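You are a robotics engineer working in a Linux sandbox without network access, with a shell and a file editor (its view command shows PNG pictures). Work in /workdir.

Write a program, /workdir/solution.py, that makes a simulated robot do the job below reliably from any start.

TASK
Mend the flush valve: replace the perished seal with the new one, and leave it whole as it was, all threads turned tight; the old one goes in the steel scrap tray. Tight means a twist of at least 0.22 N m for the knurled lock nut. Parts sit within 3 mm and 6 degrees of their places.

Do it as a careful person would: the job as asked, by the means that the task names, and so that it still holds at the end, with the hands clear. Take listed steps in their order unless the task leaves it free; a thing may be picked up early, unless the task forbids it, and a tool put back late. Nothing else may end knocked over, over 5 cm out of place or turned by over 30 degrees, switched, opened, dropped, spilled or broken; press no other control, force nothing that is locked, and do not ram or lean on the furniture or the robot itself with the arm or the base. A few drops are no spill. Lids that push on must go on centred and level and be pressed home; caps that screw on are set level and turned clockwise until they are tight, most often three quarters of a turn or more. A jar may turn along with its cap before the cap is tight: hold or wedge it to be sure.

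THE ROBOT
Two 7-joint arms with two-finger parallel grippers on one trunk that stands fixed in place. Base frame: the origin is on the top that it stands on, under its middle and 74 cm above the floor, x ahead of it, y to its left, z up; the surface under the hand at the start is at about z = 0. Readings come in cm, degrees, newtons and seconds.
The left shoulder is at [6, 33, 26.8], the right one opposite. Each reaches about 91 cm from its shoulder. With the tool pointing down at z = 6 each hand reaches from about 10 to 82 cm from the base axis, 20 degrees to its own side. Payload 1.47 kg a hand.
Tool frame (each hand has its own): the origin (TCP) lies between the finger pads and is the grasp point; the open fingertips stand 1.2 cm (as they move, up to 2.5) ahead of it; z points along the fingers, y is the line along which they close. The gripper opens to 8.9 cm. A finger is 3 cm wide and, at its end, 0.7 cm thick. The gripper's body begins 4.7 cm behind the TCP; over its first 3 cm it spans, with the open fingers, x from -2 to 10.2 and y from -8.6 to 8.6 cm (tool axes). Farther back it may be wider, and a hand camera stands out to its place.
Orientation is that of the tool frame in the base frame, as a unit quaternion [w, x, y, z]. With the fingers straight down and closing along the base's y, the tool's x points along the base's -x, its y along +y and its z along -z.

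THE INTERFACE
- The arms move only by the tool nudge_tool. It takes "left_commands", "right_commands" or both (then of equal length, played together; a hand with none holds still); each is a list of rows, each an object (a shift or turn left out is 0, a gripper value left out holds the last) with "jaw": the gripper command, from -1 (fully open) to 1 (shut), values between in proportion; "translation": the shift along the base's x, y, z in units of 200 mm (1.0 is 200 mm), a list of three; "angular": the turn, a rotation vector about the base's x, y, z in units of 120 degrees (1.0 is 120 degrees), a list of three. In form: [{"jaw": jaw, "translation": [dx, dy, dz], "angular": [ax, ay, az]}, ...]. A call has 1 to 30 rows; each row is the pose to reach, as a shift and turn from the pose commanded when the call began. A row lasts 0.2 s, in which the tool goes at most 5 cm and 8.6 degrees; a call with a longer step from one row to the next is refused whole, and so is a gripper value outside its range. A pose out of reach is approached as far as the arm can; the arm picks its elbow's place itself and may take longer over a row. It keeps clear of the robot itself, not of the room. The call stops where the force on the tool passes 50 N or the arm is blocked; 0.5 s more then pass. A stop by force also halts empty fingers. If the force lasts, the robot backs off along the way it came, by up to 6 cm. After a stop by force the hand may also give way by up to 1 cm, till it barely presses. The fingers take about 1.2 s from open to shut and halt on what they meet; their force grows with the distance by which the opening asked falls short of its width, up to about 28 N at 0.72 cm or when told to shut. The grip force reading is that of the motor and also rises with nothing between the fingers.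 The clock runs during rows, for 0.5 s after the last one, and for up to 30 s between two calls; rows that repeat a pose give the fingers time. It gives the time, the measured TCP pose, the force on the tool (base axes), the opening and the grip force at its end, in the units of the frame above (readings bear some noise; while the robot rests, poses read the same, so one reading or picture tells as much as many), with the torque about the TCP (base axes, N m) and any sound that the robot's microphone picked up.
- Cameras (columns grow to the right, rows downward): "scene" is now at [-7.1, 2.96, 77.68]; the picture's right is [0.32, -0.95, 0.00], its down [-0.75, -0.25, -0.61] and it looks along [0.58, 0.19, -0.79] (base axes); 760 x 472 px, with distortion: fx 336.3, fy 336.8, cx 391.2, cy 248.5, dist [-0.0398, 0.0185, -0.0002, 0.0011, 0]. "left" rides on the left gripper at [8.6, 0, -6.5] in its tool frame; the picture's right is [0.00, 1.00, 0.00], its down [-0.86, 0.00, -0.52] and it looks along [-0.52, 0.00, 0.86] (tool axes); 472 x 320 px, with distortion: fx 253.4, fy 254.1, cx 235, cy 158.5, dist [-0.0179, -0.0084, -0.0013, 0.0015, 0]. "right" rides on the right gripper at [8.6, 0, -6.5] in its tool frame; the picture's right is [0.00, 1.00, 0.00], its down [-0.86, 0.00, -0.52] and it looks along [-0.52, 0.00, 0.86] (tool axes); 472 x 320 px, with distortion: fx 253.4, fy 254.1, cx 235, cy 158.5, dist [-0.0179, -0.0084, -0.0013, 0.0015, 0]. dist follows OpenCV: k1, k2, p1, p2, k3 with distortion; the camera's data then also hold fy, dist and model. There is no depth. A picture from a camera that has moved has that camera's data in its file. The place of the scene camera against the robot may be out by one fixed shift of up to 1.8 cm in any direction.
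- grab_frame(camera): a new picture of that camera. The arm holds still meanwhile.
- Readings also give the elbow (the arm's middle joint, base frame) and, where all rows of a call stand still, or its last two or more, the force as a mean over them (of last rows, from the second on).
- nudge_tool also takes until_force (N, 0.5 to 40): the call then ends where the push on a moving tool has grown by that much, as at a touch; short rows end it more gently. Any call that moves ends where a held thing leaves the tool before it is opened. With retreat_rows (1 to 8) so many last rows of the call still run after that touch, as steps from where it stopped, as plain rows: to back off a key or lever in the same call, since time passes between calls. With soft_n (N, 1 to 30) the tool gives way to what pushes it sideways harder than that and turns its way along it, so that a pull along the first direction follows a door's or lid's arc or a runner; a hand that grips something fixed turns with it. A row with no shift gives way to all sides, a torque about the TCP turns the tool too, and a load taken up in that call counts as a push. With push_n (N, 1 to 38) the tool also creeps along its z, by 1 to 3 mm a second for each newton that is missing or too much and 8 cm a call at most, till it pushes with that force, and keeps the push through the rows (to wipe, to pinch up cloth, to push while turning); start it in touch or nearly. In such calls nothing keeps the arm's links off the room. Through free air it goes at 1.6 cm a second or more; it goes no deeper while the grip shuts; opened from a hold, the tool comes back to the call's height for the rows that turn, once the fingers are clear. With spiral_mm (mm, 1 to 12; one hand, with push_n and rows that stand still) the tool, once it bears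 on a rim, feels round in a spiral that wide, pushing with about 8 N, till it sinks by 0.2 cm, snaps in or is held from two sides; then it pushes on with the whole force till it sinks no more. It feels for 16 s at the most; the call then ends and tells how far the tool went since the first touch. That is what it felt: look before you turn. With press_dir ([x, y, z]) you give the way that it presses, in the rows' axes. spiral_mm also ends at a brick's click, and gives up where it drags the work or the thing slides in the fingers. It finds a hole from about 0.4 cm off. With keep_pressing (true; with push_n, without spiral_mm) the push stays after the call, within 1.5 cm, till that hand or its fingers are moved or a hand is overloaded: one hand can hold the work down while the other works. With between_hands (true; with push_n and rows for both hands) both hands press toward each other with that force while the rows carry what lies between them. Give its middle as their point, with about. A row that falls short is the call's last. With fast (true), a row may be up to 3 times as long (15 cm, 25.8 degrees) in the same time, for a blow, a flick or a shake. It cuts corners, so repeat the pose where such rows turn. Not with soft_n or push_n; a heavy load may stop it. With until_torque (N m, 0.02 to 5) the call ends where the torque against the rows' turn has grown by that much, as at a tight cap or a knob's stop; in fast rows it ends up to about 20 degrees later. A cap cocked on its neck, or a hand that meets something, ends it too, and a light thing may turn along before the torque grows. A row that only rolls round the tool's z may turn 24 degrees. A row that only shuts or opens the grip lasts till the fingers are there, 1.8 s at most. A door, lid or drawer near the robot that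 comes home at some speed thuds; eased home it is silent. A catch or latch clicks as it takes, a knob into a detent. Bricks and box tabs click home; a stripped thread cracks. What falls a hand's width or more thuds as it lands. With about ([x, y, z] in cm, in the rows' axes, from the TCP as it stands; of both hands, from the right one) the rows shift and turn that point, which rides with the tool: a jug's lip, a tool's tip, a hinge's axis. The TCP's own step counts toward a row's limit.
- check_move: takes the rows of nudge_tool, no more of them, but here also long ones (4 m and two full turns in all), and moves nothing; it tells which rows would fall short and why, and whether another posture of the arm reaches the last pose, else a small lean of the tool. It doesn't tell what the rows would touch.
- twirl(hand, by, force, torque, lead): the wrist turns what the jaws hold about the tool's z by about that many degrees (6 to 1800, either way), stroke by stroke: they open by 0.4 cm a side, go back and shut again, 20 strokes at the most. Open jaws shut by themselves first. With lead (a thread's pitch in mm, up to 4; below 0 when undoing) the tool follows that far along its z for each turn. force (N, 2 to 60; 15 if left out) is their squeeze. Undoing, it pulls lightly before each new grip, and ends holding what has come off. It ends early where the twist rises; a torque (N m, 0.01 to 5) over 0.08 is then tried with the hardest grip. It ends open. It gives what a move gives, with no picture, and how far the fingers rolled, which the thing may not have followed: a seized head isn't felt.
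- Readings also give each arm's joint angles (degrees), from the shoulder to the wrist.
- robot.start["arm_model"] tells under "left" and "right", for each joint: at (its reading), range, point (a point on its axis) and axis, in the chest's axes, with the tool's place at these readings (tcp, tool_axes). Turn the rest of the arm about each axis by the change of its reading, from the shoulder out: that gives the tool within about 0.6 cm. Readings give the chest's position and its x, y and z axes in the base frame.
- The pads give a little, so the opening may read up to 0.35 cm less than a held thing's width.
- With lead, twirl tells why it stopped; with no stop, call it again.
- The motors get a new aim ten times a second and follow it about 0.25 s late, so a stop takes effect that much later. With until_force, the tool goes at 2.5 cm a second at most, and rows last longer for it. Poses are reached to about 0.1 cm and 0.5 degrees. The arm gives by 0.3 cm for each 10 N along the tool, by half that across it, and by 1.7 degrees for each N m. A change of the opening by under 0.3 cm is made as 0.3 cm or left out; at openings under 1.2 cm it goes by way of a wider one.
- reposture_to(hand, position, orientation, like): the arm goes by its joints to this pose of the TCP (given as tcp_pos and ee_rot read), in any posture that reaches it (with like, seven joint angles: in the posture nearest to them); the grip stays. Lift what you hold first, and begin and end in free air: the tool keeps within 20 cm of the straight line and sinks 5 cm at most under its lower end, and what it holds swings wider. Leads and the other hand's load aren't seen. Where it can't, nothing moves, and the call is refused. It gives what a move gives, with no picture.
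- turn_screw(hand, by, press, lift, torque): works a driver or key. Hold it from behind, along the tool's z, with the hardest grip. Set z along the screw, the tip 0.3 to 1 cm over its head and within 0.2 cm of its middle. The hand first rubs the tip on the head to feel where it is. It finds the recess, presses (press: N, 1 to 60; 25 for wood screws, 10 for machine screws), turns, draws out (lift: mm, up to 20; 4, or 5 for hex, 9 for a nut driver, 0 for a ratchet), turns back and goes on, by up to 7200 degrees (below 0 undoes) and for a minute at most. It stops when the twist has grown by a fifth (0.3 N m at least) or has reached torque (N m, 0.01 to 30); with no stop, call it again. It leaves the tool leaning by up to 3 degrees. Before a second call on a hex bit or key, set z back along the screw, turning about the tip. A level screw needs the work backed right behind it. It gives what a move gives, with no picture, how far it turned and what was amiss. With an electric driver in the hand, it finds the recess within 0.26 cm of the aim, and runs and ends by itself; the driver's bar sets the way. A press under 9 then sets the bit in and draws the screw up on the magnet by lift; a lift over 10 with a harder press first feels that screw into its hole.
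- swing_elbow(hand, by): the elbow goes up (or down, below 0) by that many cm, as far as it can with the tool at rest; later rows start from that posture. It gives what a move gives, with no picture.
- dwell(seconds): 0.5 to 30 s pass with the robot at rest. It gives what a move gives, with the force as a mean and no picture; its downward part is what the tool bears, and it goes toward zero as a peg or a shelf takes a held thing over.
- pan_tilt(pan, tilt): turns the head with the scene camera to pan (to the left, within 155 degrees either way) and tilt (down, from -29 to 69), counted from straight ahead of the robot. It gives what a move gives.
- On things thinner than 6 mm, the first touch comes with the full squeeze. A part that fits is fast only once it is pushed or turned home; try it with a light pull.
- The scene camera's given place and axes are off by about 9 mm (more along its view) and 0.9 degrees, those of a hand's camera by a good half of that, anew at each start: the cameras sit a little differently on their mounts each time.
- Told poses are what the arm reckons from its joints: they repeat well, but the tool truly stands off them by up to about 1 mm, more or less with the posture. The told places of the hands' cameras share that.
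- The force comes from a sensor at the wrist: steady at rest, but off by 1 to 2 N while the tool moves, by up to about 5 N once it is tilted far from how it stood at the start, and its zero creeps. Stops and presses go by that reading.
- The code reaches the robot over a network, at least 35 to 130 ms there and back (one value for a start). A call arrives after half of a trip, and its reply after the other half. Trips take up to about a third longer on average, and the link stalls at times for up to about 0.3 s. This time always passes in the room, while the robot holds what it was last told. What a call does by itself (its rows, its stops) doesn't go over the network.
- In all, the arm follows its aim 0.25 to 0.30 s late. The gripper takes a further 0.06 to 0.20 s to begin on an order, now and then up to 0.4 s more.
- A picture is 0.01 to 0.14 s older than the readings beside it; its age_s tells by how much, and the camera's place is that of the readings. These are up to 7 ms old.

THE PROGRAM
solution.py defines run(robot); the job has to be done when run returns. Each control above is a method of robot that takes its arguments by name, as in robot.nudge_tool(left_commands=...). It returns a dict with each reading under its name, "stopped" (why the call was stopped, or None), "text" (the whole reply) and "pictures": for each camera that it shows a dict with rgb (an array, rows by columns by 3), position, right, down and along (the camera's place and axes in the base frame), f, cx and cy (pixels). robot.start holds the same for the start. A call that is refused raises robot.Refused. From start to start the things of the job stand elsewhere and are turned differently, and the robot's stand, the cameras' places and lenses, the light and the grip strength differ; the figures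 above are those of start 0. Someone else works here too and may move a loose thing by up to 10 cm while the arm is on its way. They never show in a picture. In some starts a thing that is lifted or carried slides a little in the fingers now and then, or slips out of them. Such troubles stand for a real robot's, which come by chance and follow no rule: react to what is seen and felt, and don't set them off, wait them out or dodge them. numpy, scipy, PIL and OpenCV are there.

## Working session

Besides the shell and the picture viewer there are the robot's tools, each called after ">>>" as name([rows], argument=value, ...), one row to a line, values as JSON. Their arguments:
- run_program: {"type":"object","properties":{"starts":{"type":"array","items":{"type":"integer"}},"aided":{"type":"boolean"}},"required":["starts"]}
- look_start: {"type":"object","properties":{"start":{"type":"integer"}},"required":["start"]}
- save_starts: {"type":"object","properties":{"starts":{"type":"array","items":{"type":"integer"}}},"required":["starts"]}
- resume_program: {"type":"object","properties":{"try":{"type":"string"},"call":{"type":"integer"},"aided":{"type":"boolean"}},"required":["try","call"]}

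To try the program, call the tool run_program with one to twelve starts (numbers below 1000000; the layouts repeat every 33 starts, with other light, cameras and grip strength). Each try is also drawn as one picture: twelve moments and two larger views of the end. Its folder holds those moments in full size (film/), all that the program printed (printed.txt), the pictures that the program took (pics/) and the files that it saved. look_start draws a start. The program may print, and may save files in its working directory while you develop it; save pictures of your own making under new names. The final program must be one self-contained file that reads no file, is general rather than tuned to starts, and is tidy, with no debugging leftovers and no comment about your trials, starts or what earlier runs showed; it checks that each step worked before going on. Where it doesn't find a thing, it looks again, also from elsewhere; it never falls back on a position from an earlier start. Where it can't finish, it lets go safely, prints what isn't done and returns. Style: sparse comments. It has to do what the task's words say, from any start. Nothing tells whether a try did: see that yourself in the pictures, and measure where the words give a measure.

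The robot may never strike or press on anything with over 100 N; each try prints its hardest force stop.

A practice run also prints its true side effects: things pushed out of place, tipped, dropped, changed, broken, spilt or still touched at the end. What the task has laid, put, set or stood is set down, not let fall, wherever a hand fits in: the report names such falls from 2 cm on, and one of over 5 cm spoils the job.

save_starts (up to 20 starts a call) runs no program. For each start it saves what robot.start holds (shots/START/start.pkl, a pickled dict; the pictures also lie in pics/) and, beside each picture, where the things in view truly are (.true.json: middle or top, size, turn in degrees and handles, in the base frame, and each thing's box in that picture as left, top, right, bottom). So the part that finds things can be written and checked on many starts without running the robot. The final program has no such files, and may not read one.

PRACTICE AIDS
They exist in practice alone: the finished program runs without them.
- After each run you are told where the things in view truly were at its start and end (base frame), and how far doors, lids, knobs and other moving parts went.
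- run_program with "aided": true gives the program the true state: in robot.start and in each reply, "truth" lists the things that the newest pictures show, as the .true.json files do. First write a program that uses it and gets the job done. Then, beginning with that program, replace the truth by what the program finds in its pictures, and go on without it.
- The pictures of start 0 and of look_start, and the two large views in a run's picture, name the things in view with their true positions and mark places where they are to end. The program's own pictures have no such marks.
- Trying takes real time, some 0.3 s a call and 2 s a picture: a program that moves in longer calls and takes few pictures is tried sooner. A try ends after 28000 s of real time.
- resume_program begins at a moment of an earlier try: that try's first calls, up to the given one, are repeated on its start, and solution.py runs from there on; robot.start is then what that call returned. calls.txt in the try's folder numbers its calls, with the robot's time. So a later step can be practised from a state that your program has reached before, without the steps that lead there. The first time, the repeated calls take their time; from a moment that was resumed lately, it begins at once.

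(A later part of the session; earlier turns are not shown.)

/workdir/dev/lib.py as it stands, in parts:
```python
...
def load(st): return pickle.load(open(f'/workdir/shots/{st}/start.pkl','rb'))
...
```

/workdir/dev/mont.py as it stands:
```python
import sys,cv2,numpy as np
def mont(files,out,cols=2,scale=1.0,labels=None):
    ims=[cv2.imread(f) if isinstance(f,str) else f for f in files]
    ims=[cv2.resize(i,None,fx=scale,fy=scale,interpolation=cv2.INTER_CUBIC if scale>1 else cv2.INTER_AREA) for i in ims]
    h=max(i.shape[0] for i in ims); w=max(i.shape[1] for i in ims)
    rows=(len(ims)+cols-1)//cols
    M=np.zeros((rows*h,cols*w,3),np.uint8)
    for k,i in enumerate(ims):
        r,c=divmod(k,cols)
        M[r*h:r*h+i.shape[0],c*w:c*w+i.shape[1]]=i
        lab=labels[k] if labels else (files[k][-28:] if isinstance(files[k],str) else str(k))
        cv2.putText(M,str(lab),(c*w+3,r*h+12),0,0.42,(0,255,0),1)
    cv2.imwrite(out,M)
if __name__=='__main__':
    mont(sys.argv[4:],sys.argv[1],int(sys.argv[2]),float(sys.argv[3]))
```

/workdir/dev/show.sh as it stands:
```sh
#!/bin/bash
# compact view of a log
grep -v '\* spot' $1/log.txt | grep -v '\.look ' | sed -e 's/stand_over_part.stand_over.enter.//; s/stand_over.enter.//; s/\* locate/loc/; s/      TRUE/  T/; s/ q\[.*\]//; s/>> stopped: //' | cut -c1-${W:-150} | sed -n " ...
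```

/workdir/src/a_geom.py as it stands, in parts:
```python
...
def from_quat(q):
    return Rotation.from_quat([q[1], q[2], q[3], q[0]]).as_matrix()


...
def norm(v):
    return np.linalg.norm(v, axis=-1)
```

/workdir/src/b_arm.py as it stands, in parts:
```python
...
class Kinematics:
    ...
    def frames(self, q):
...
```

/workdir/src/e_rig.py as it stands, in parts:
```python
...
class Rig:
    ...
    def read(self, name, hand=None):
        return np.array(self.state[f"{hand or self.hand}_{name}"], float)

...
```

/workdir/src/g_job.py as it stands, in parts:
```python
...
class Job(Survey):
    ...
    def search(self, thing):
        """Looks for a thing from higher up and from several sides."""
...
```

```bash
cd /workdir; cat > dev/strokes.py <<'EOF'
import sys,re
# one line per stroke: hand offset from the nut, base yaw change
for folder in sys.argv[1:]:
    print(folder)
    base=nut=None; prev=None; lines=open(folder+'/log.txt').read().split('\n')
    rows=[]
    for i,l in enumerate(lines):
        if 'TRUE' in l:
            m=re.search(r'base\[([-\d.]+), ([-\d.]+), ([-\d.]+)\]/([-\d.]+)(/tilt\d+)?',l)
            if m: base=[float(m.group(k)) for k in (1,2,4)]+[m.group(5) or '']
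            m=re.search(r'nut\[([-\d.]+), ([-\d.]+), ([-\d.]+)\]/([-\d.]+)',l)
            if m: nut=[float(m.group(k)) for k in (1,2,3,4)]
            if rows: rows[-1][2]=base; rows[-1][3]=nut
        else:
            m=re.match(r'(\d+) t=([\d.]+)(?: cpu=[\d.]+)? (\S+) [LR] p\[(\S+) (\S+) (\S+)\] az(\S+) F\[(.*?)\] Mz(\S+) w(\S+)',l)
            if m: rows.append([m,m.group(3),base,nut])
    for a,b in zip(rows,rows[1:]):
        if b[1] in ('unscrew.roll','screw_on.roll','unscrew.stroke.roll','screw_on.stroke.roll') and a[2] and a[3]:
            m0,m1=a[0],b[0]
            ex,ey=float(m0.group(4))-a[3][0],float(m0.group(5))-a[3][1]
            dy=(b[2][2]-a[2][2]+180)%360-180
            print(f"{m1.group(1):>4} {b[1][:8]} ecc({ex:+.2f},{ey:+.2f}) hold {float(m0.group(6))-a[3][2]:.2f} w{m0.group(10)} az{m0.group(7)}->{m1.group(7)} dt{float(m1.group(2))-float(m0.group(2)):.1f} F[{m1.group(8)}] base d({b[2][0]-a[2][0]:+.1f},{b[2][1]-a[2][1]:+.1f}) dyaw {dy:+.0f} {b[2][3]} yaw {b[2][2]:.0f}")
EOF
python3 dev/strokes.py runs/023_start0 runs/023_start17 runs/023_start15
```

```text
runs/023_start0
  26 unscrew. ecc(+0.09,+0.04) hold 1.95 w3.35 az30->78 dt2.8 F[0.5 -0.6 0.0] base d(+0.1,-0.1) dyaw +12  yaw -171
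  27 unscrew. ecc(+0.04,+0.10) hold 1.90 w3.35 az78->-20 dt3.2 F[1.5 0.9 0.6] base d(+0.0,+0.2) dyaw +6 /tilt1 yaw -165
  30 unscrew. ecc(-0.06,+0.05) hold 1.91 w3.33 az-0->-20 dt4.0 F[-0.1 0.4 0.2] base d(-0.1,-0.1) dyaw +2  yaw -164
  33 unscrew. ecc(+0.06,+0.02) hold 1.88 w3.25 az0->-20 dt4.0 F[1.0 -0.5 -0.5] base d(+0.0,+0.1) dyaw +5  yaw -159
  36 unscrew. ecc(+0.07,+0.04) hold 1.96 w3.35 az-0->-20 dt4.0 F[1.7 0.5 0.5] base d(+0.2,+0.0) dyaw +11 /tilt1 yaw -148
  39 unscrew. ecc(-0.27,+0.02) hold 1.92 w3.33 az-0->-20 dt4.2 F[0.2 1.0 0.5] base d(-0.1,+0.0) dyaw +5  yaw -144
  44 unscrew. ecc(-0.19,-0.01) hold 1.86 w3.25 az-0->-20 dt4.0 F[-0.4 0.8 0.6] base d(+0.0,+0.0) dyaw +0  yaw -143
  49 unscrew. ecc(-0.18,-0.01) hold 1.96 w3.35 az-0->-20 dt4.0 F[0.5 0.4 -0.4] base d(+0.0,+0.0) dyaw +2  yaw -140
 191 screw_on ecc(+0.06,-0.04) hold 1.88 w3.28 az-30->0 dt3.8 F[0.2 -0.1 -2.6] base d(+0.0,+0.0) dyaw -6  yaw -146
 194 screw_on ecc(+0.10,-0.02) hold 2.00 w3.28 az-30->0 dt3.8 F[2.2 -0.9 1.9] base d(+0.4,-0.1) dyaw -15 /tilt2 yaw -161
 197 screw_on ecc(-0.68,+0.28) hold 1.77 w3.35 az-20->0 dt4.5 F[-0.7 -0.1 2.9] base d(-0.2,+0.1) dyaw -17 /tilt2 yaw -178
 200 screw_on ecc(-0.19,+0.05) hold 1.77 w3.33 az-20->0 dt3.9 F[-0.2 -1.1 0.1] base d(+0.0,+0.1) dyaw +0  yaw -178
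 203 screw_on ecc(-0.06,+0.08) hold 1.90 w3.28 az-20->0 dt4.0 F[1.0 -0.3 0.3] base d(+0.1,-0.1) dyaw -3  yaw 178
 206 screw_on ecc(-0.16,+0.11) hold 1.93 w3.35 az-20->16 dt6.4 F[0.3 -1.3 -0.1] base d(+0.0,+0.1) dyaw +0  yaw 178
 209 screw_on ecc(-0.08,+0.01) hold 2.02 w3.28 az-24->126 dt4.5 F[-0.3 -0.1 0.7] base d(+0.1,-0.1) dyaw -1  yaw 177
runs/023_start17
  36 unscrew. ecc(+0.02,+0.05) hold 1.90 w3.36 az-180->-132 dt2.8 F[0.3 2.0 0.0] base d(+0.1,+0.1) dyaw +5  yaw -177
  37 unscrew. ecc(+0.05,+0.09) hold 1.78 w3.36 az-132->-70 dt1.8 F[-0.3 2.5 0.9] base d(-0.1,+0.0) dyaw +0  yaw -177
  40 unscrew. ecc(-0.03,-0.08) hold 1.90 w3.31 az70->-70 dt3.0 F[-0.3 2.4 2.6] base d(-0.1,-0.1) dyaw +2 /tilt1 yaw -174
  43 unscrew. ecc(+0.05,-0.24) hold 1.77 w3.36 az90->-70 dt2.9 F[-0.5 2.0 2.8] base d(+0.0,-0.2) dyaw +1 /tilt2 yaw -173
  46 unscrew. ecc(+0.02,-0.18) hold 1.82 w3.25 az90->-70 dt2.8 F[-1.5 2.6 2.1] base d(+0.0,-0.3) dyaw +3 /tilt2 yaw -170
  49 unscrew. ecc(-0.03,-0.23) hold 1.79 w3.31 az90->-70 dt2.8 F[-1.4 2.0 2.7] base d(-0.1,-0.2) dyaw +4 /tilt2 yaw -167
  52 unscrew. ecc(+0.09,-0.31) hold 1.71 w3.28 az100->-70 dt2.7 F[-0.7 2.4 1.6] base d(+0.2,-0.3) dyaw -3 /tilt2 yaw -170
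  55 unscrew. ecc(+0.06,-0.20) hold 1.76 w3.36 az100->-70 dt2.6 F[-1.0 1.5 3.3] base d(+0.0,-0.1) dyaw +5 /tilt2 yaw -165
  58 unscrew. ecc(+0.09,-0.31) hold 1.75 w3.31 az100->-70 dt2.6 F[-1.2 1.8 3.4] base d(+0.1,-0.3) dyaw +1 /tilt3 yaw -164
  65 unscrew. ecc(-0.01,-0.12) hold 1.62 w3.28 az100->-70 dt2.6 F[-1.1 2.1 1.9] base d(+0.1,-0.2) dyaw -1 /tilt1 yaw -164
  70 unscrew. ecc(-0.05,+0.21) hold 1.91 w3.36 az100->-70 dt2.7 F[1.6 0.2 3.0] base d(+0.1,+0.2) dyaw +3 /tilt1 yaw -162
  76 unscrew. ecc(+0.04,+0.25) hold 1.83 w3.31 az100->-70 dt2.6 F[2.5 -0.4 2.4] base d(+0.0,+0.3) dyaw +2 /tilt1 yaw -160
  81 unscrew. ecc(+0.01,+0.11) hold 1.87 w3.28 az100->-70 dt2.6 F[2.4 0.7 2.9] base d(+0.0,+0.2) dyaw +2 /tilt1 yaw -159
  86 unscrew. ecc(+0.02,-0.09) hold 1.83 w3.36 az100->-70 dt2.6 F[0.1 1.4 0.4] base d(+0.0,-0.1) dyaw +2 /tilt1 yaw -157
 228 screw_on ecc(-0.13,+0.04) hold 1.93 w3.36 az-180->80 dt2.0 F[0.1 0.4 -2.5] base d(+0.0,+0.1) dyaw -3 /tilt1 yaw -161
 231 screw_on ecc(-0.02,+0.00) hold 1.96 w3.36 az-70->80 dt2.8 F[0.6 1.4 1.0] base d(+0.0,+0.0) dyaw -1  yaw -163
 234 screw_on ecc(+0.04,+0.06) hold 1.91 w3.36 az-70->70 dt3.4 F[0.3 1.0 0.7] base d(+0.0,+0.0) dyaw -1  yaw -164
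 237 screw_on ecc(+0.02,+0.00) hold 2.00 w3.28 az-70->80 dt2.8 F[0.1 2.3 0.3] base d(+0.0,-0.1) dyaw -1  yaw -165
 240 screw_on ecc(-0.02,+0.02) hold 1.94 w3.25 az-70->70 dt3.0 F[-0.3 1.5 0.5] base d(+0.0,+0.0) dyaw -1  yaw -166
 243 screw_on ecc(+0.04,+0.07) hold 1.93 w3.31 az-70->70 dt3.8 F[0.3 0.2 -0.2] base d(+0.0,-0.1) dyaw -1  yaw -167
 246 screw_on ecc(+0.02,+0.18) hold 1.97 w3.36 az-70->80 dt2.9 F[-0.9 0.4 0.2] base d(+0.0,+0.1) dyaw -1 /tilt1 yaw -168
 249 screw_on ecc(-0.03,+0.16) hold 1.99 w3.36 az-70->70 dt3.0 F[-0.2 0.5 1.0] base d(-0.1,+0.1) dyaw -2  yaw -170
 252 screw_on ecc(+0.05,+0.05) hold 1.89 w3.25 az-70->70 dt4.8 F[0.2 1.9 0.2] base d(+0.0,+0.0) dyaw -3  yaw -172
 255 screw_on ecc(+0.05,+0.04) hold 1.91 w3.31 az-70->80 dt4.6 F[0.3 1.5 0.8] base d(+0.0,+0.0) dyaw -1  yaw -173
 258 screw_on ecc(+0.05,+0.01) hold 1.86 w3.31 az-70->133 dt3.8 F[0.7 0.4 0.3] base d(+0.1,+0.0) dyaw -2  yaw -175
runs/023_start15
  33 unscrew. ecc(+0.04,+0.01) hold 1.93 w3.32 az150->-162 dt3.7 F[-0.3 0.2 0.4] base d(+0.0,+0.1) dyaw +4  yaw -123
  34 unscrew. ecc(+0.01,-0.02) hold 1.69 w3.24 az-162->20 dt3.1 F[-0.1 -0.1 -2.8] base d(+0.0,-0.1) dyaw +16  yaw -107
  37 unscrew. ecc(+0.07,+0.00) hold 2.00 w3.24 az140->28 dt3.5 F[-1.4 -2.3 10.6] base d(+0.2,+0.0) dyaw +2  yaw -105
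  40 unscrew. ecc(+0.01,-0.13) hold 1.27 w3.32 az68->98 dt1.5 F[1.3 1.3 -0.5] base d(-0.1,+0.1) dyaw +2  yaw -103
```

```bash
cd /workdir; python3 - <<'EOF'
import pickle,numpy as np
st,rec=pickle.load(open('runs/023_start15/replay.pkl','rb'))
for n in range(31,41):
    name,kw,rep=rec[n]
    rows=kw.get('right_commands',[])
    print(n+1,name,len(rows),[ (np.round(np.array(r['translation'])*20,2).tolist(), round(r['angular'][2]*120)) for r in (rows[:2]+rows[-2:])])
    if isinstance(rep,str): print(rep); continue
    print('   ',rep['right_joint angles'],rep['right_ee_rot'],rep['right_tcp_pos'],[l for l in rep['text'].split('\n') if not l.startswith(('left','right','chest','head'))])
EOF
head -c 1500 runs/005_start0/printed.txt; grep -n twirl runs/005_start0/calls.txt runs/007_start0/calls.txt | head
```

```text
32 nudge_tool 1 [([0.0, 0.0, 0.0], 0), ([0.0, 0.0, 0.0], 0)]
    [12.9, -69.4, 17.5, 171.2, 16.7, 77.7, 45.5] [0.0, 0.966, -0.258, 0.0] [21.14, -23.59, 17.13] ['time: 44.1']
33 nudge_tool 11 [([-0.0, -0.0, -0.5], 0), ([-0.0, -0.0, -0.95], 0), ([0.0, 0.0, -0.95], 48), ([0.0, 0.0, 0.0], 48)]
    [24.7, -67.6, 6.7, 171.9, 6.6, 75.4, 7.6] [-0.002, 0.988, 0.157, 0.001] [21.11, -23.52, 17.09] ['time: 47.8']
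34 nudge_tool 10 [([-0.0, -0.0, -0.5], 0), ([0.0, 0.0, -0.49], 23), ([0.0, 0.0, -0.42], 182), ([0.0, 0.0, 0.08], 182)]
    [47.7, -68.3, -14.7, 171.2, -13.9, 76.9, -154.9] [-0.001, -0.176, 0.984, 0.001] [21.18, -23.57, 17.19] ['time: 50.9']
35 nudge_tool 11 [([0.0, 0.0, 0.0], 0), ([-0.01, 0.01, 0.0], -24), ([-0.05, 0.05, 0.01], -216), ([-0.06, 0.06, 0.01], -240)]
    [-13.0, -81.8, 36.7, 168.6, 36.4, 90.9, 33.9] [-0.001, 0.939, -0.344, 0.0] [21.09, -23.48, 17.29] ['time: 54.1']
36 nudge_tool 1 [([0.0, 0.0, 0.0], 0), ([0.0, 0.0, 0.0], 0)]
    [-12.9, -81.8, 36.7, 168.6, 36.2, 90.8, 34.0] [0.001, 0.94, -0.342, 0.002] [21.07, -23.5, 17.3] ['time: 56.3']
37 nudge_tool 13 [([-0.0, -0.0, -0.5], 0), ([0.0, 0.0, -0.49], 24), ([0.0, 0.0, -0.39], 260), ([0.0, 0.0, 0.11], 260)]
    [35.4, -66.8, -3.0, 171.4, -3.0, 75.2, -172.9] [0.003, -0.241, 0.97, 0.0] [21.24, -23.48, 17.43] ['time: 59.8']
38 nudge_tool 15 [([0.0, 0.0, 0.0], 0), ([-0.01, -0.0, -0.01], -23), ([-0.11, -0.03, -0.12], -297), ([-0.12, -0.03, -0.13], -320)]
    [-32.0, -98.6, 45.7, 167.0, 47.9, 107.5, 89.9] [0.0, -0.558, 0.83, 0.0] [20.98, -23.53, 16.64] ['time: 64.0']
39 nudge_tool 1 [([0.0, 0.0, 0.0], 0), ([0.0, 0.0, 0.0], 0)]
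    [-31.9, -98.6, 45.6, 167.0, 47.9, 107.3, 89.6] [0.001, -0.561, 0.828, -0.001] [21.01, -23.53, 16.67] ['time: 65.2']
40 nudge_tool 4 [([-0.0, -0.0, -0.5], 0), ([0.0, 0.0, -0.49], 15), ([0.0, 0.0, -0.49], 30), ([0.0, 0.0, 0.01], 30)]
    [-25.4, -92.8, 43.9, 168.0, 45.1, 101.3, 64.8] [-0.001, 0.756, -0.654, 0.001] [21.0, -23.49, 16.63] ['time: 66.7']
41 nudge_tool 2 [([0.0, 0.0, 0.0], 0), ([0.12, -0.02, 0.68], -20), ([0.0, 0.0, 0.0], 0), ([0.12, -0.02, 0.68], -20)]
row 2 steps farther than a row can; nothing moved
 t 4.4 pos [47.98, 2.23, 23.49] F [0.4, 1.8, -0.6] M [0.01, -0.02, 0.09] open 8.89 gf 0.1 q [23.4, 12.4, -5.8, 121.9, 84.3, 71.4, -142.6] stop stopped in row 15 (right hand): the arm was blocked (hand on something outside); the commanded pose is now the measured one
 t 6.2 pos [48.28, 24.76, 21.99] F [0.3, -0.2, 0.1] M [0.03, 0.03, -0.01] open 5.49 gf 0.0 q [70.0, -11.9, -55.8, 125.2, -11.2, 62.3, -159.9] stop None
 t 7.2 pos [48.17, 24.71, 16.25] F [0.5, 0.0, -0.1] M [-0.01, 0.06, -0.01] open 5.49 gf 0.1 q [70.6, -5.8, -58.8, 131.8, -6.2, 51.0, -164.2] stop None
 t 8.7 pos [48.14, 24.71, 16.21] F [0.1, 0.5, 0.2] M [0.01, 0.01, 0.01] open 3.33 gf 27.7 q [70.6, -5.9, -58.8, 131.9, -6.3, 50.9, -164.2] stop None
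   T flush valve base [48.2, 24.7, 8.1] 177.0 0
   T valve float [48.2, 24.7, 6.0] 177.0 0
   T valve housing [48.2, 24.7, 7.8] 177.0 0
   T knurled lock nut [48.2, 24.7, 15.2] 177.0 0
   T valve leaflet [53.8, -13.8, 13.3] 172.0 0
twirl {'hand': 'left', 'by': -360, 'force': 40, 'lead': -1.5} -> ['the right wrist leant on something, up to 7 N', 'hardest press of base, trunk or arm so far: 48 N', 'stops so far: 1', 'fingers rolled: -310.0', 'strokes: 2', 'stopped: it has come off its thread and is still held']
 t 18.9 pos [48.2, 24.75, 16.87] F [0.0, 0.0, -2.7] M [0.01, 0.0, -0.01] open 3.33 gf 27.9 q [42.1, -4.0, -30.7, 131.2, -2.6, 52.1, 142.8] stop it has come off its thread and is still held
   T flush valve base [48.2, 24.7, 8.7] 126.0 0
   T valve housing [48.2, 24.runs/005_start0/calls.txt:10:10 18.9 s twirl
runs/007_start0/calls.txt:24:24 32.9 s twirl
runs/007_start0/calls.txt:26:26 53.0 s twirl
runs/007_start0/calls.txt:28:28 73.0 s twirl
runs/007_start0/calls.txt:30:30 90.7 s twirl
```

```bash
cd /workdir; cat > dev/fitk.py <<'EOF'
import pickle,sys,numpy as np,glob
sys.path.insert(0,'dev')
ns={}
exec(''.join(open(f).read() for f in sorted(glob.glob('src/[ab]_*.py'))),ns)
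Kin=ns['Kinematics']
from scipy import optimize
data=[]
for folder in sys.argv[1:]:
    st,rec=pickle.load(open(folder+'/replay.pkl','rb'))
    cmd=None
    for n,(name,kw,rep) in enumerate(rec):
        if isinstance(rep,str) or name not in('nudge_tool','reposture_to'): continue
        h=kw.get('hand') or ('left' if 'left_commands' in kw else 'right')
        p,F,M=(np.array(rep[h+'_'+k]) for k in('tcp_pos','force','moment'))
        if name=='reposture_to' or rep['stopped'] or np.linalg.norm(F)<1.0:
            cmd=p.copy() if np.linalg.norm(F)<1.0 else None; F0=F;M0=M; continue
        if cmd is None: continue
        cmd=cmd+np.array(kw[h+'_commands'][-1]['translation'])*20
        if F[2]>8:
            arm=Kin(st,h); q=np.array(rep[h+'_joint angles'])
            rs,ts=arm.frames(q[None]); tcp=rs[:,7]@arm.tcp+ts[:,7]
            axes=(rs[:,:7]@arm.axes[:,:,None])[0,:,:,0]; pts=(rs[:,:7]@arm.points[:,:,None])[0,:,:,0]+ts[0,:7]
            Jv=np.cross(axes,tcp-pts)
            data.append((Jv,axes,F,(M)*100,p-cmd,folder[-8:],n+1))
def pred(x,d):
    Jv,axes,F,M=d[:4]
    c=np.array([x[0],x[0],x[1],x[1],x[2],x[2],x[2]])*1e-5
    return Jv.T@(c*(Jv@F+axes@M))
fit=optimize.least_squares(lambda x:np.concatenate([pred(x,d)-d[4] for d in data]),[1,1,1],loss='soft_l1',f_scale=0.1)
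print(fit.x)
for d in data: print(d[5],d[6],d[2],np.round(d[3]),np.round(d[4],2),np.round(pred(fit.x,d),2))
EOF
python3 dev/fitk.py runs/023_start0 runs/023_start17 runs/023_start15; W=140 dev/show.sh runs/023_start17 | tail -32 | grep -v '  T '
```

```text
[ 1.98466526  2.34773218 -9.25891342]
3_start0 212 [-7.   1.4 19.4] [-6. 26. -4.] [ 0.09 -0.02  1.08] [ 0.69 -0.1   1.09]
3_start0 213 [-3.2  4.5 17.6] [-11.  15.   8.] [0.26 0.15 1.07] [0.61 0.18 1.08]
3_start0 214 [ 0.2  4.  16.1] [-13.  -1.  15.] [0.46 0.17 1.14] [0.5  0.23 1.09]
3_start0 215 [-0.9  3.5 18.1] [-14.   6.  28.] [0.5  0.19 1.27] [0.57 0.22 1.2 ]
3_start0 216 [ 0.4  3.7 19.1] [ 3. -1. 33.] [0.54 0.2  1.3 ] [0.58 0.24 1.31]
3_start0 217 [ 0.6  3.2 19.3] [ 1.  4. 29.] [0.57 0.18 1.29] [0.58 0.21 1.33]
3_start0 218 [ 1.   2.6 18.5] [-2.  3. 39.] [0.61 0.15 1.26] [0.54 0.21 1.29]
_start17 261 [ 3.2 -5.5 21.8] [-17.  -2.   3.] [0.05 0.24 1.1 ] [-0.1   0.59  0.89]
_start17 262 [ 0.6 -5.  19.1] [-19.  -1.  13.] [-0.01  0.27  0.95] [-0.06  0.53  0.77]
_start17 263 [-0.9 -4.8 18.9] [-28.   5.  10.] [-0.05  0.26  0.9 ] [-0.02  0.53  0.76]
_start17 264 [-1.4 -1.2 16. ] [-15.   4.  20.] [-0.03  0.26  0.89] [-0.02  0.35  0.7 ]
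_start17 265 [ 0.8 -0.7 16.4] [-11.   9.  14.] [-0.06  0.3   0.9 ] [-0.06  0.34  0.73]
_start17 266 [ 2.1 -1.7 18.7] [-14.  -4.   8.] [-0.06  0.33  1.01] [-0.12  0.41  0.81]
_start17 267 [ 1.6 -3.  21.1] [-18.  -4.  26.] [-0.06  0.37  1.06] [-0.14  0.51  0.89]
_start17 268 [ 1.6 -2.2 19.5] [-14. -13.  31.] [-0.05  0.38  1.05] [-0.17  0.45  0.83]
_start17 269 [ 1.8 -1.1 17.9] [-4. -6. 42.] [-0.06  0.38  1.03] [-0.18  0.37  0.78]
_start15 37 [-1.4 -2.3 10.6] [-6. -5. -3.] [0.15 0.   0.03] [0.16 0.15 0.44]
256 t=446.3 screw_on.wind_back.roll R p[3.84 -11.00 17.16] az-70 F[0.3 0.5 -0.2] Mz0.010 w4.44
257 t=447.7 screw_on.wind_back.grip R p[3.85 -10.99 17.16] az-70 F[0.6 0.7 0.3] Mz0.010 w3.31
258 t=451.5 screw_on.roll R p[3.84 -10.82 17.03] az133 F[0.7 0.4 0.3] Mz0.000 w3.31 >> stopped in row 16 (right hand): the torque grew by th
259 t=453.9 screw_on.wind_back.roll R p[3.80 -10.94 17.17] az-67 F[0.2 0.9 0.7] Mz0.010 w4.41
260 t=455.4 screw_on.wind_back.grip R p[3.81 -10.92 17.21] az-67 F[1.0 1.3 1.4] Mz0.000 w3.36
261 t=456.4 screw_on.tighten R p[3.88 -10.72 17.16] az-67 F[3.2 -5.5 21.8] Mz0.030 w3.36
262 t=457.4 screw_on.tighten.roll R p[3.82 -10.69 17.01] az-71 F[0.6 -5.0 19.1] Mz0.130 w3.36
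263 t=458.5 screw_on.tighten.roll R p[3.78 -10.70 16.90] az-75 F[-0.9 -4.8 18.9] Mz0.100 w3.36
264 t=459.5 screw_on.tighten.roll R p[3.80 -10.70 16.81] az-79 F[-1.4 -1.2 16.0] Mz0.200 w3.31
265 t=460.6 screw_on.tighten.roll R p[3.77 -10.66 16.67] az-83 F[0.8 -0.7 16.4] Mz0.140 w3.31
266 t=461.6 screw_on.tighten.roll R p[3.77 -10.63 16.63] az-87 F[2.1 -1.7 18.7] Mz0.080 w3.28
267 t=462.7 screw_on.tighten.roll R p[3.77 -10.59 16.59] az-91 F[1.6 -3.0 21.1] Mz0.260 w3.28
268 t=463.8 screw_on.tighten.roll R p[3.78 -10.58 16.58] az-94 F[1.6 -2.2 19.5] Mz0.310 w3.28
269 t=464.8 screw_on.tighten.roll R p[3.77 -10.58 16.56] az-99 F[1.8 -1.1 17.9] Mz0.420 w3.25
270 t=465.6 screw_on.tighten R p[3.82 -10.75 16.61] az-99 F[0.8 4.1 2.5] Mz0.040 w3.25
271 t=467.2 screw_on.grip R p[3.83 -10.74 16.60] az-99 F[0.3 0.8 0.0] Mz0.010 w5.31
272 t=468.2 screw_on.move R p[3.79 -10.95 21.38] az-99 F[0.9 0.8 0.5] Mz0.010 w5.31
    loc ('valve', True, [3.81, -10.94])
274 t=469.6 move R p[3.82 -10.97 30.03] az-99 F[0.2 0.8 0.4] Mz0.000 w5.31
```

```bash
cd /workdir; cat >> dev/fitk.py <<'EOF'
data=[d for d in data if d[6]>100]
for name,f,x0 in [('joint+cart',lambda x,d:d[0].T@(np.array([x[0],x[0],x[1],x[1],x[2],x[2],x[2]])*1e-5*(d[0]@d[2]))+np.array([x[3],x[3],x[4]])*d[2]*.01,[1,1,1,1,1]),
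   ('joint',lambda x,d:d[0].T@(np.array([x[0],x[0],x[1],x[1],x[2],x[2],x[2]])*1e-5*(d[0]@d[2])),[1,1,1]),
   ('joint+M',lambda x,d:d[0].T@(np.array([x[0],x[0],x[1],x[1],x[2],x[2],x[2]])*1e-5*(d[0]@d[2]-d[1]@d[3])),[1,1,1]),
   ('same',lambda x,d:d[0].T@(x[0]*1e-5*(d[0]@d[2]))+np.array([x[1],x[1],x[2]])*d[2]*.01,[1,1,1])]:
    fit=optimize.least_squares(lambda x:np.concatenate([f(x,d)-d[4] for d in data]),x0,bounds=(0,1e3))
    print(name,fit.x.round(2),np.sqrt(np.mean(fit.fun**2)).round(3))
    print(np.round([f(fit.x,(d[0],d[1],np.array([0,0,10.]),np.zeros(3))) for d in (data[0],data[-1])],2).tolist())
EOF
python3 dev/fitk.py runs/023_start0 runs/023_start17 | tail -8; cat runs/023_start0/calls.txt | sed -n '22,27p;188,192p'
```

```text
joint+cart [1.05 1.41 0.59 2.17 2.57] 0.041
[[0.27, -0.04, 0.67], [-0.03, 0.23, 0.56]]
joint [2.28 1.73 0.  ] 0.173
[[0.36, -0.05, 0.69], [-0.04, 0.29, 0.42]]
joint+M [2.31 1.68 0.  ] 0.172
[[0.35, -0.05, 0.68], [-0.04, 0.28, 0.41]]
same [1.24 1.74 2.61] 0.044
[[0.26, -0.04, 0.69], [-0.03, 0.22, 0.55]]
22 27.5 s grab_frame
23 28.9 s nudge_tool
24 30.4 s nudge_tool
25 31.8 s nudge_tool
26 34.6 s nudge_tool
27 37.8 s nudge_tool
188 301.7 s nudge_tool
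189 302.5 s nudge_tool
190 306.3 s nudge_tool
191 310.3 s nudge_tool
192 311.6 s nudge_tool
```

```bash
cd /workdir; cat > dev/cmd.py <<'EOF'
import pickle,sys,numpy as np
from scipy.spatial.transform import Rotation as R
for folder in sys.argv[2:]:
    st,rec=pickle.load(open(folder+'/replay.pkl','rb'))
    cmd={h:np.array(st[h+'_tcp_pos']) for h in('left','right')}
    q=lambda v:R.from_quat([v[1],v[2],v[3],v[0]])
    rot={h:q(st[h+'_ee_rot']) for h in cmd}
    out=[]
    for n,(name,kw,rep) in enumerate(rec):
        if isinstance(rep,str) or name not in('nudge_tool','reposture_to'): continue
        h=kw.get('hand') or ('left' if 'left_commands' in kw else 'right')
        p,F=(np.array(rep[h+'_'+k]) for k in('tcp_pos','force'))
        if name=='reposture_to': cmd[h]=np.array(kw['position']); rot[h]=q(kw['orientation']); tag='R'
        elif rep['stopped']: cmd[h]=p.copy(); rot[h]=q(rep[h+'_ee_rot']); tag='S'
        else:
            cmd[h]=cmd[h]+np.array(kw[h+'_commands'][-1]['translation'])*20; tag=''
            rot[h]=R.from_rotvec(np.array(kw[h+'_commands'][-1]['angular'])*120,degrees=True)*rot[h]
        e=p-cmd[h]; a=(q(rep[h+'_ee_rot'])*rot[h].inv()).as_rotvec(degrees=True)
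        out.append(f"{n+1}{tag}:{e[0]:+.2f},{e[1]:+.2f},{e[2]:+.2f}/{np.linalg.norm(a[:2]):.1f}"+('*' if np.linalg.norm(F)>1.5 else ''))
    print(' '.join(out[:int(sys.argv[1])]))
EOF
python3 dev/cmd.py 110 runs/023_start0; python3 - <<'EOF'
import pickle
st,rec=pickle.load(open('/workdir/runs/023_start0/replay.pkl','rb'))
for n in (125,208): print([l for l in rec[n][2]['text'].split('\n') if not l.startswith(('left','right','chest','head'))])
EOF
```

```text
1:-0.03,-0.01,+0.02/0.0 8R:-0.03,-0.01,-0.01/0.2 10R:-0.01,-0.06,-0.00/0.3 11R:+0.00,-0.01,-0.03/0.4 13R:-0.04,-0.01,-0.02/0.3 15:-0.03,-0.01,-0.01/0.1 17:-0.05,-0.05,-0.05/0.1 19:-0.02,+0.04,-0.01/0.3 21R:+0.01,+0.01,-0.00/0.2 23:-0.02,-0.02,-0.02/0.2 24:-0.04,-0.02,+0.02/0.2 25:-0.04,-0.01,+0.03/0.2 26:+0.01,-0.05,-0.02/0.5 27:+0.03,+0.05,+0.01/0.3* 28:+0.01,+0.03,-0.02/0.2 29:+0.03,+0.05,-0.01/0.2 30:-0.04,-0.04,-0.03/0.3 31:-0.04,-0.05,-0.03/0.3 32:-0.02,-0.07,-0.02/0.3 33:-0.03,+0.05,-0.04/0.1 34:+0.00,+0.02,-0.00/0.3 35:+0.00,+0.04,+0.01/0.3 36:+0.04,+0.04,+0.00/0.4* 37:+0.02,+0.01,-0.03/0.2 38:+0.03,+0.00,-0.03/0.2 39:+0.01,-0.01,-0.00/0.3 40:-0.02,+0.01,-0.16/0.2* 41:+0.00,+0.01,-0.01/0.1 42:-0.02,-0.06,-0.05/0.3 43:-0.03,-0.05,-0.05/0.3 44:-0.01,-0.02,-0.05/0.2 45:-0.04,-0.02,-0.12/0.3* 46:+0.00,-0.01,-0.03/0.2 47:+0.01,-0.03,-0.01/0.3 48:-0.02,-0.07,-0.01/0.2 49:-0.02,-0.00,+0.01/0.3 50:+0.00,+0.02,-0.05/0.3 51:+0.02,+0.02,-0.01/0.3 52:+0.04,+0.01,-0.08/0.3 53:-0.02,-0.00,-0.04/0.3 54R:-0.03,-0.02,+0.03/0.1 55:-0.00,-0.04,+0.05/0.1 56S:+0.00,+0.00,+0.00/0.0 57S:+0.00,+0.00,+0.00/0.0 58S:+0.00,+0.00,+0.00/0.0 59S:+0.00,+0.00,+0.00/0.0 60:-0.01,+0.01,+0.00/0.0 61:-0.04,+0.04,+0.03/0.2 62R:+0.02,+0.01,-0.02/0.3 63R:+0.00,+0.13,-0.01/0.1 65:-0.03,-0.01,+0.01/0.2 66:+0.01,-0.03,-0.01/0.2 67:-0.05,-0.01,-0.04/0.2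 68:-0.05,+0.00,-0.02/0.2 69:-0.06,-0.03,+0.04/0.0 70R:+0.01,-0.02,+0.03/0.1 71:+0.03,-0.04,-0.02/0.1 72S:+0.00,+0.00,+0.00/0.0 73S:+0.00,+0.00,+0.00/0.0 74S:+0.00,+0.00,+0.00/0.0 75S:+0.00,+0.00,+0.00/0.0 76:+0.00,+0.00,-0.02/0.0 77:-0.04,+0.00,-0.05/0.0 78R:-0.03,+0.09,+0.00/0.2 80:+0.04,-0.01,+0.00/0.4 81:+0.01,-0.06,-0.02/0.4 82:-0.05,+0.01,-0.07/0.3 83:-0.03,+0.01,-0.03/0.3 84:-0.08,+0.01,-0.05/0.1 85R:-0.08,-0.03,-0.02/0.3 86:+0.03,-0.04,+0.04/0.1 87S:+0.00,+0.00,+0.00/0.0 88S:+0.00,+0.00,+0.00/0.0 89S:+0.00,+0.00,+0.00/0.0 90S:+0.00,+0.00,+0.00/0.0 91:+0.00,-0.01,+0.00/0.0 92:+0.00,+0.02,-0.03/0.0 93R:+0.04,+0.06,+0.03/0.1 95:+0.00,-0.04,+0.02/0.1* 96:-0.04,+0.00,+0.01/0.1 97:-0.01,-0.03,-0.03/0.1 98:-0.00,-0.03,-0.01/0.1 99:-0.00,-0.03,-0.05/0.2* 100R:+0.04,+0.01,+0.08/0.1 102R:+0.06,-0.02,-0.10/0.1 104:+0.10,-0.01,+0.12/0.2 105S:+0.00,+0.00,+0.00/0.0* 106S:+0.00,+0.00,+0.00/0.0* 107S:+0.00,+0.00,+0.00/0.0* 108S:+0.00,+0.00,+0.00/0.0* 109:-0.08,+0.01,-0.14/0.0* 110:-0.02,+0.07,-0.06/0.3 111R:-0.06,+0.03,-0.01/0.3 112R:-0.03,-0.04,-0.02/0.1 114:-0.00,+0.02,+0.03/0.1* 115:+0.03,+0.03,+0.00/0.1 116:+0.03,+0.03,+0.02/0.2 117:+0.03,+0.03,+0.01/0.1 118:-0.02,-0.00,+0.03/0.1 119R:+0.01,-0.00,+0.03/0.3 120R:-0.01,+0.02,+0.01/0.1 122:+0.02,-0.01,+0.08/0.1 123:+0.03,-0.00,+0.02/0.2 124:-0.01,-0.00,-0.01/0.2 125:-0.01,+0.02,+0.01/0.2 126S:+0.00,+0.00,+0.00/0.0* 127S:+0.00,+0.00,+0.00/0.0 128S:+0.00,+0.00,+0.00/0.0 129S:+0.00,+0.00,+0.00/0.0 130:+0.00,+0.00,+0.00/0.0
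['time: 213.7', "stopped in row 12 (left hand): the force on the tool changed by as much as was asked; the commanded pose now lies on the row's line, as far along as the tool got"]
['time: 367.6', 'stopped in row 20 (left hand): the torque grew by the amount asked; the commanded pose is now the measured one']
```

```bash
cd /workdir; cat dev/lib.py; cat dev/m2.py; grep -n "def \|^class " dev/mock.py
```

```text
import pickle,json,sys,glob,os,time
sys.path.insert(0,'/workdir/dev')
from mont import mont
exec(''.join(open(f).read() for f in sorted(glob.glob('/workdir/src/[a-z]_*.py'))))
np.set_printoptions(precision=2,suppress=True,linewidth=200)
STARTS=[s for s in range(33) if s!=26]
def load(st): return pickle.load(open(f'/workdir/shots/{st}/start.pkl','rb'))
def truth(st):
    T={}
    for c in ('scene','left','right'):
        for t in json.load(open(f'/workdir/shots/{st}/pics/000_{c}.true.json'))['things']: T.setdefault(t['name'],t)
    return T
def paint(v):
    im=v.picture['rgb'][:,:,::-1].copy(); o=np.zeros_like(im)
    for k,c in (('grey',(128,128,128)),('cream',(200,255,255)),('dark',(60,0,60)),('wood',(0,150,0)),('blue',(255,0,0)),('red',(0,0,255))): o[v.classes[k]]=c
    o[v.robot<1e4]=(o[v.robot<1e4]*0.6+np.array([90,60,0])).astype(np.uint8)
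    return o
def start_view(s,c):
    K={h:Kinematics(s,h) for h in HANDS}
    sp=[MAST]+[K[h].spheres(s[h+'_joint angles'],s[h+'_opening'])[:(len(LINKS) if h==c else None)] for h in HANDS]
    hulls=[s[c+'_tcp_pos']+f@from_quat(s[c+'_ee_rot']).T for f in finger_hulls(s[c+'_opening'])] if c!='scene' else []
    return View(s['pictures'][c],Palette(),np.zeros(6),np.vstack(sp),hulls)
def room_img(j,name=None,k=4):
    r=j.room; im=np.zeros(r.wood.shape+(3,),np.uint8); inside=r.beyond(r.cells)<0
    im[inside]=(70,70,70); im[r.empty[...,0]]=(0,140,0); im[r.known&~r.empty[...,0]]=(140,140,0)
    h=r.height>0; im[h]=np.stack([0*r.height,r.looked*120,100+8*r.height],-1)[h]
    im=cv2.resize(im,None,fx=k,fy=k,interpolation=cv2.INTER_NEAREST)
    px=lambda p:(int((p[1]-r.cells[0,0,1])/r.CELL*k+k/2),int((p[0]-r.cells[0,0,0])/r.CELL*k+k/2))
    for t in set(j.things)|set(j.score):
        if t.place is not None: cv2.circle(im,px(t.place),int(t.radius/r.CELL*k),(255,255,255),1)
    for h in HANDS:
        for s in j.body(h): cv2.circle(im,px(s),int(s[3]/r.CELL*k),(255,120,120),1)
    im=im[::-1,::-1].copy()
    if name: cv2.imwrite(name,im)
    return im
def why(self,keys,azimuths,opening,skip=(),alone=False):
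    arm, azimuths = self.arms[self.hand], np.asarray(azimuths, float)
    keys = np.array([[*point, behind, pitch] for point, behind, _, pitch in keys]); steps = [keys[0]]
    for a, b in zip(keys, keys[1:]):
        count = int(np.ceil(max(norm(b[:4] - a[:4]) / 4.5, abs(b[4] - a[4]) / 12, 1))); steps += list(np.linspace(a, b, count + 1)[1:])
    index, q = self.reach(steps[0][:3] - steps[0][3] * heading(azimuths), hand_axes(azimuths, steps[0][4]))
    azimuths, postures, good = azimuths[index], [q], np.ones(len(q), bool)
    for step in steps[1:]:
        q, reached = arm.solve(q, step[:3] - step[3] * heading(azimuths), hand_axes(azimuths, step[4]), 6)
        good &= reached & (np.abs(q - postures[-1]).max(1) < 35) & (q[:, 3] > 25); postures.append(q)
    q=np.stack(postures,1); sp=arm.spheres(q,opening); mv=sp[...,5:,:]
    G={'low':8*(mv[...,:-4,2]-mv[...,:-4,3]).min(-1),'over':28-(self.room.beyond(mv)+mv[...,3]).max(-1),'room':self.room.gap(mv[...,3:,:]).min(-1)-1,
       'lim':np.minimum(q-arm.low,arm.high-q).min(-1)-4,'mast':sphere_gap(mv,MAST)-1.2,'self':sphere_gap(sp[...,17:,:],sp[...,:9,:])-.8,'other':sphere_gap(mv,self.body(self.other())[:5 if alone else None])-3}
    for t in self.things:
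        if t not in skip: G[t.name]=t.gap(mv).min(-1)-.8
    for i in np.argsort(azimuths,kind='stable'):
        print(azimuths[i],good[i],q[i,0].round(),q[i,q.shape[1]*2//3].round(),{k:round(float(v[i].min()),1) for k,v in G.items() if v[i].min()<2})
def replay_views(folder,upto=999):
    "yields (call number, camera, View, truth dict) for a logged run"
    s,rec=pickle.load(open(folder+'/replay.pkl','rb'))
    class R: start=s
    j=Job(R); T={}
    for n,r in enumerate([s]+[r[2] for r in rec[:upto]]):
        if not isinstance(r,dict): continue
        j.state.update(r)
        for t in r.get('truth') or []: T[t['name']]=t
        for c,p in (r.get('pictures') or {}).items(): yield n,c,j.view(c,p),dict(T),j
def paint(v):
    o=np.zeros_like(v.picture['rgb'])
    for k,c in (('plain',(90,90,90)),('pale',(200,255,255)),('dark',(60,0,60)),('wood',(0,150,0)),('blue',(255,0,0)),('red',(0,0,255))): o[v.classes[k]]=c
    o[v.robot<1e4]=(o[v.robot<1e4]*0.6+np.array([90,60,0])).astype(np.uint8)
    return o
def crop(v,point,half=30,k=4,both=True):
    u=v.project(np.array(point,float)); f=lambda im:cv2.resize(cv2.getRectSubPix(np.ascontiguousarray(im),(2*half,2*half),(float(round(u[0])),float(round(u[1])))),None,fx=k,fy=k,interpolation=cv2.INTER_NEAREST)
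    return np.vstack([f(v.picture['rgb'][:,:,::-1]),f(paint(v))]) if both else f(v.picture['rgb'][:,:,::-1])
def real_job(folder,upto=19):
    V=list(replay_views(folder,upto)); j=V[0][4]; j.room.outline([v[2] for v in V if v[1]=='scene'])
    for n,c,v,T,_ in V: j.spot(v,c!='scene')
    for n,c,v,T,_ in V:
        if c!='scene': j.room.carve(v,j.valve)
    j.chart(); j.board.place=j.spare.place; j.things=[j.valve,j.spare,j.board,j.tray]
    return j
import os; os.environ['OMP_NUM_THREADS']=os.environ['OPENBLAS_NUM_THREADS']='1'
exec(open('/workdir/dev/mock.py').read())
exec(open('/workdir/dev/log.py').read())
import io,contextlib,multiprocessing as mp
cv2.setNumThreads(1)
def one(st):
    os.makedirs(f'/tmp/m/{st}',exist_ok=True); os.chdir(f'/tmp/m/{st}')
    m=Mock(st,*layout(st)); out=io.StringIO()
    with contextlib.redirect_stdout(out): run(m)
    ok=all(norm(m.parts[n].p-at(m.valve,m.parts[n].seat))<.3 for n in('new','tube','hous','nut')) and norm(m.parts['old'].p[:2]-m.tray)<3
    lines=out.getvalue().strip().split('\n')
    return f"{st} {'OK' if ok else 'FAIL'} {m.last[0]} {' | '.join(l for l in lines[-4:] if not l.startswith('The seal is'))} {({k:v for k,v in m.worst.items() if v[0]<2.5 and (k!='table' or v[0]<0.5)})}"
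if __name__=='__main__':
    with mp.Pool(2) as p:
        for r in p.imap(one,[int(a) for a in sys.argv[1:]] or STARTS): print(r,flush=True)
3:class Refused(Exception): pass
5:def boxhit(c,size,yaw,eye,rays):
10:class P:
11:    def __init__(s,name,shape,xy,width,z=None):
14:class Mock:
16:    def __init__(s,st,T,table,seed=0):
33:    def picture(s,c):
47:        def put(tt,col,sl=np.s_[:,:]):
49:        def window(c,r):
68:    def reply(s,stopped=None,**k):
77:    def on_rod(s,p): return norm(p.p[:2]-s.valve)<0.3 and p.p[2]<16.1
78:    def support(s,p,xy,z):
86:    def check(s,h):
94:    def goto(s,h,p,R):
108:    def drop(s):
114:    def jaws(s,h,w):
123:    def nudge_tool(s,left_commands=None,right_commands=None,until_force=None,until_torque=None,**k):
142:    def reposture_to(s,hand,position,orientation,like):
149:    def pan_tilt(s,pan,tilt): s.pan=[pan,tilt]; s.t+=2; return s.reply()
150:    def dwell(s,seconds): s.t+=seconds; return s.reply()
151:    def grab_frame(s,camera):
153:def layout(st):
162:def until_fail(st):
167:def gaps(j,q,opening=None,skip=()):
```

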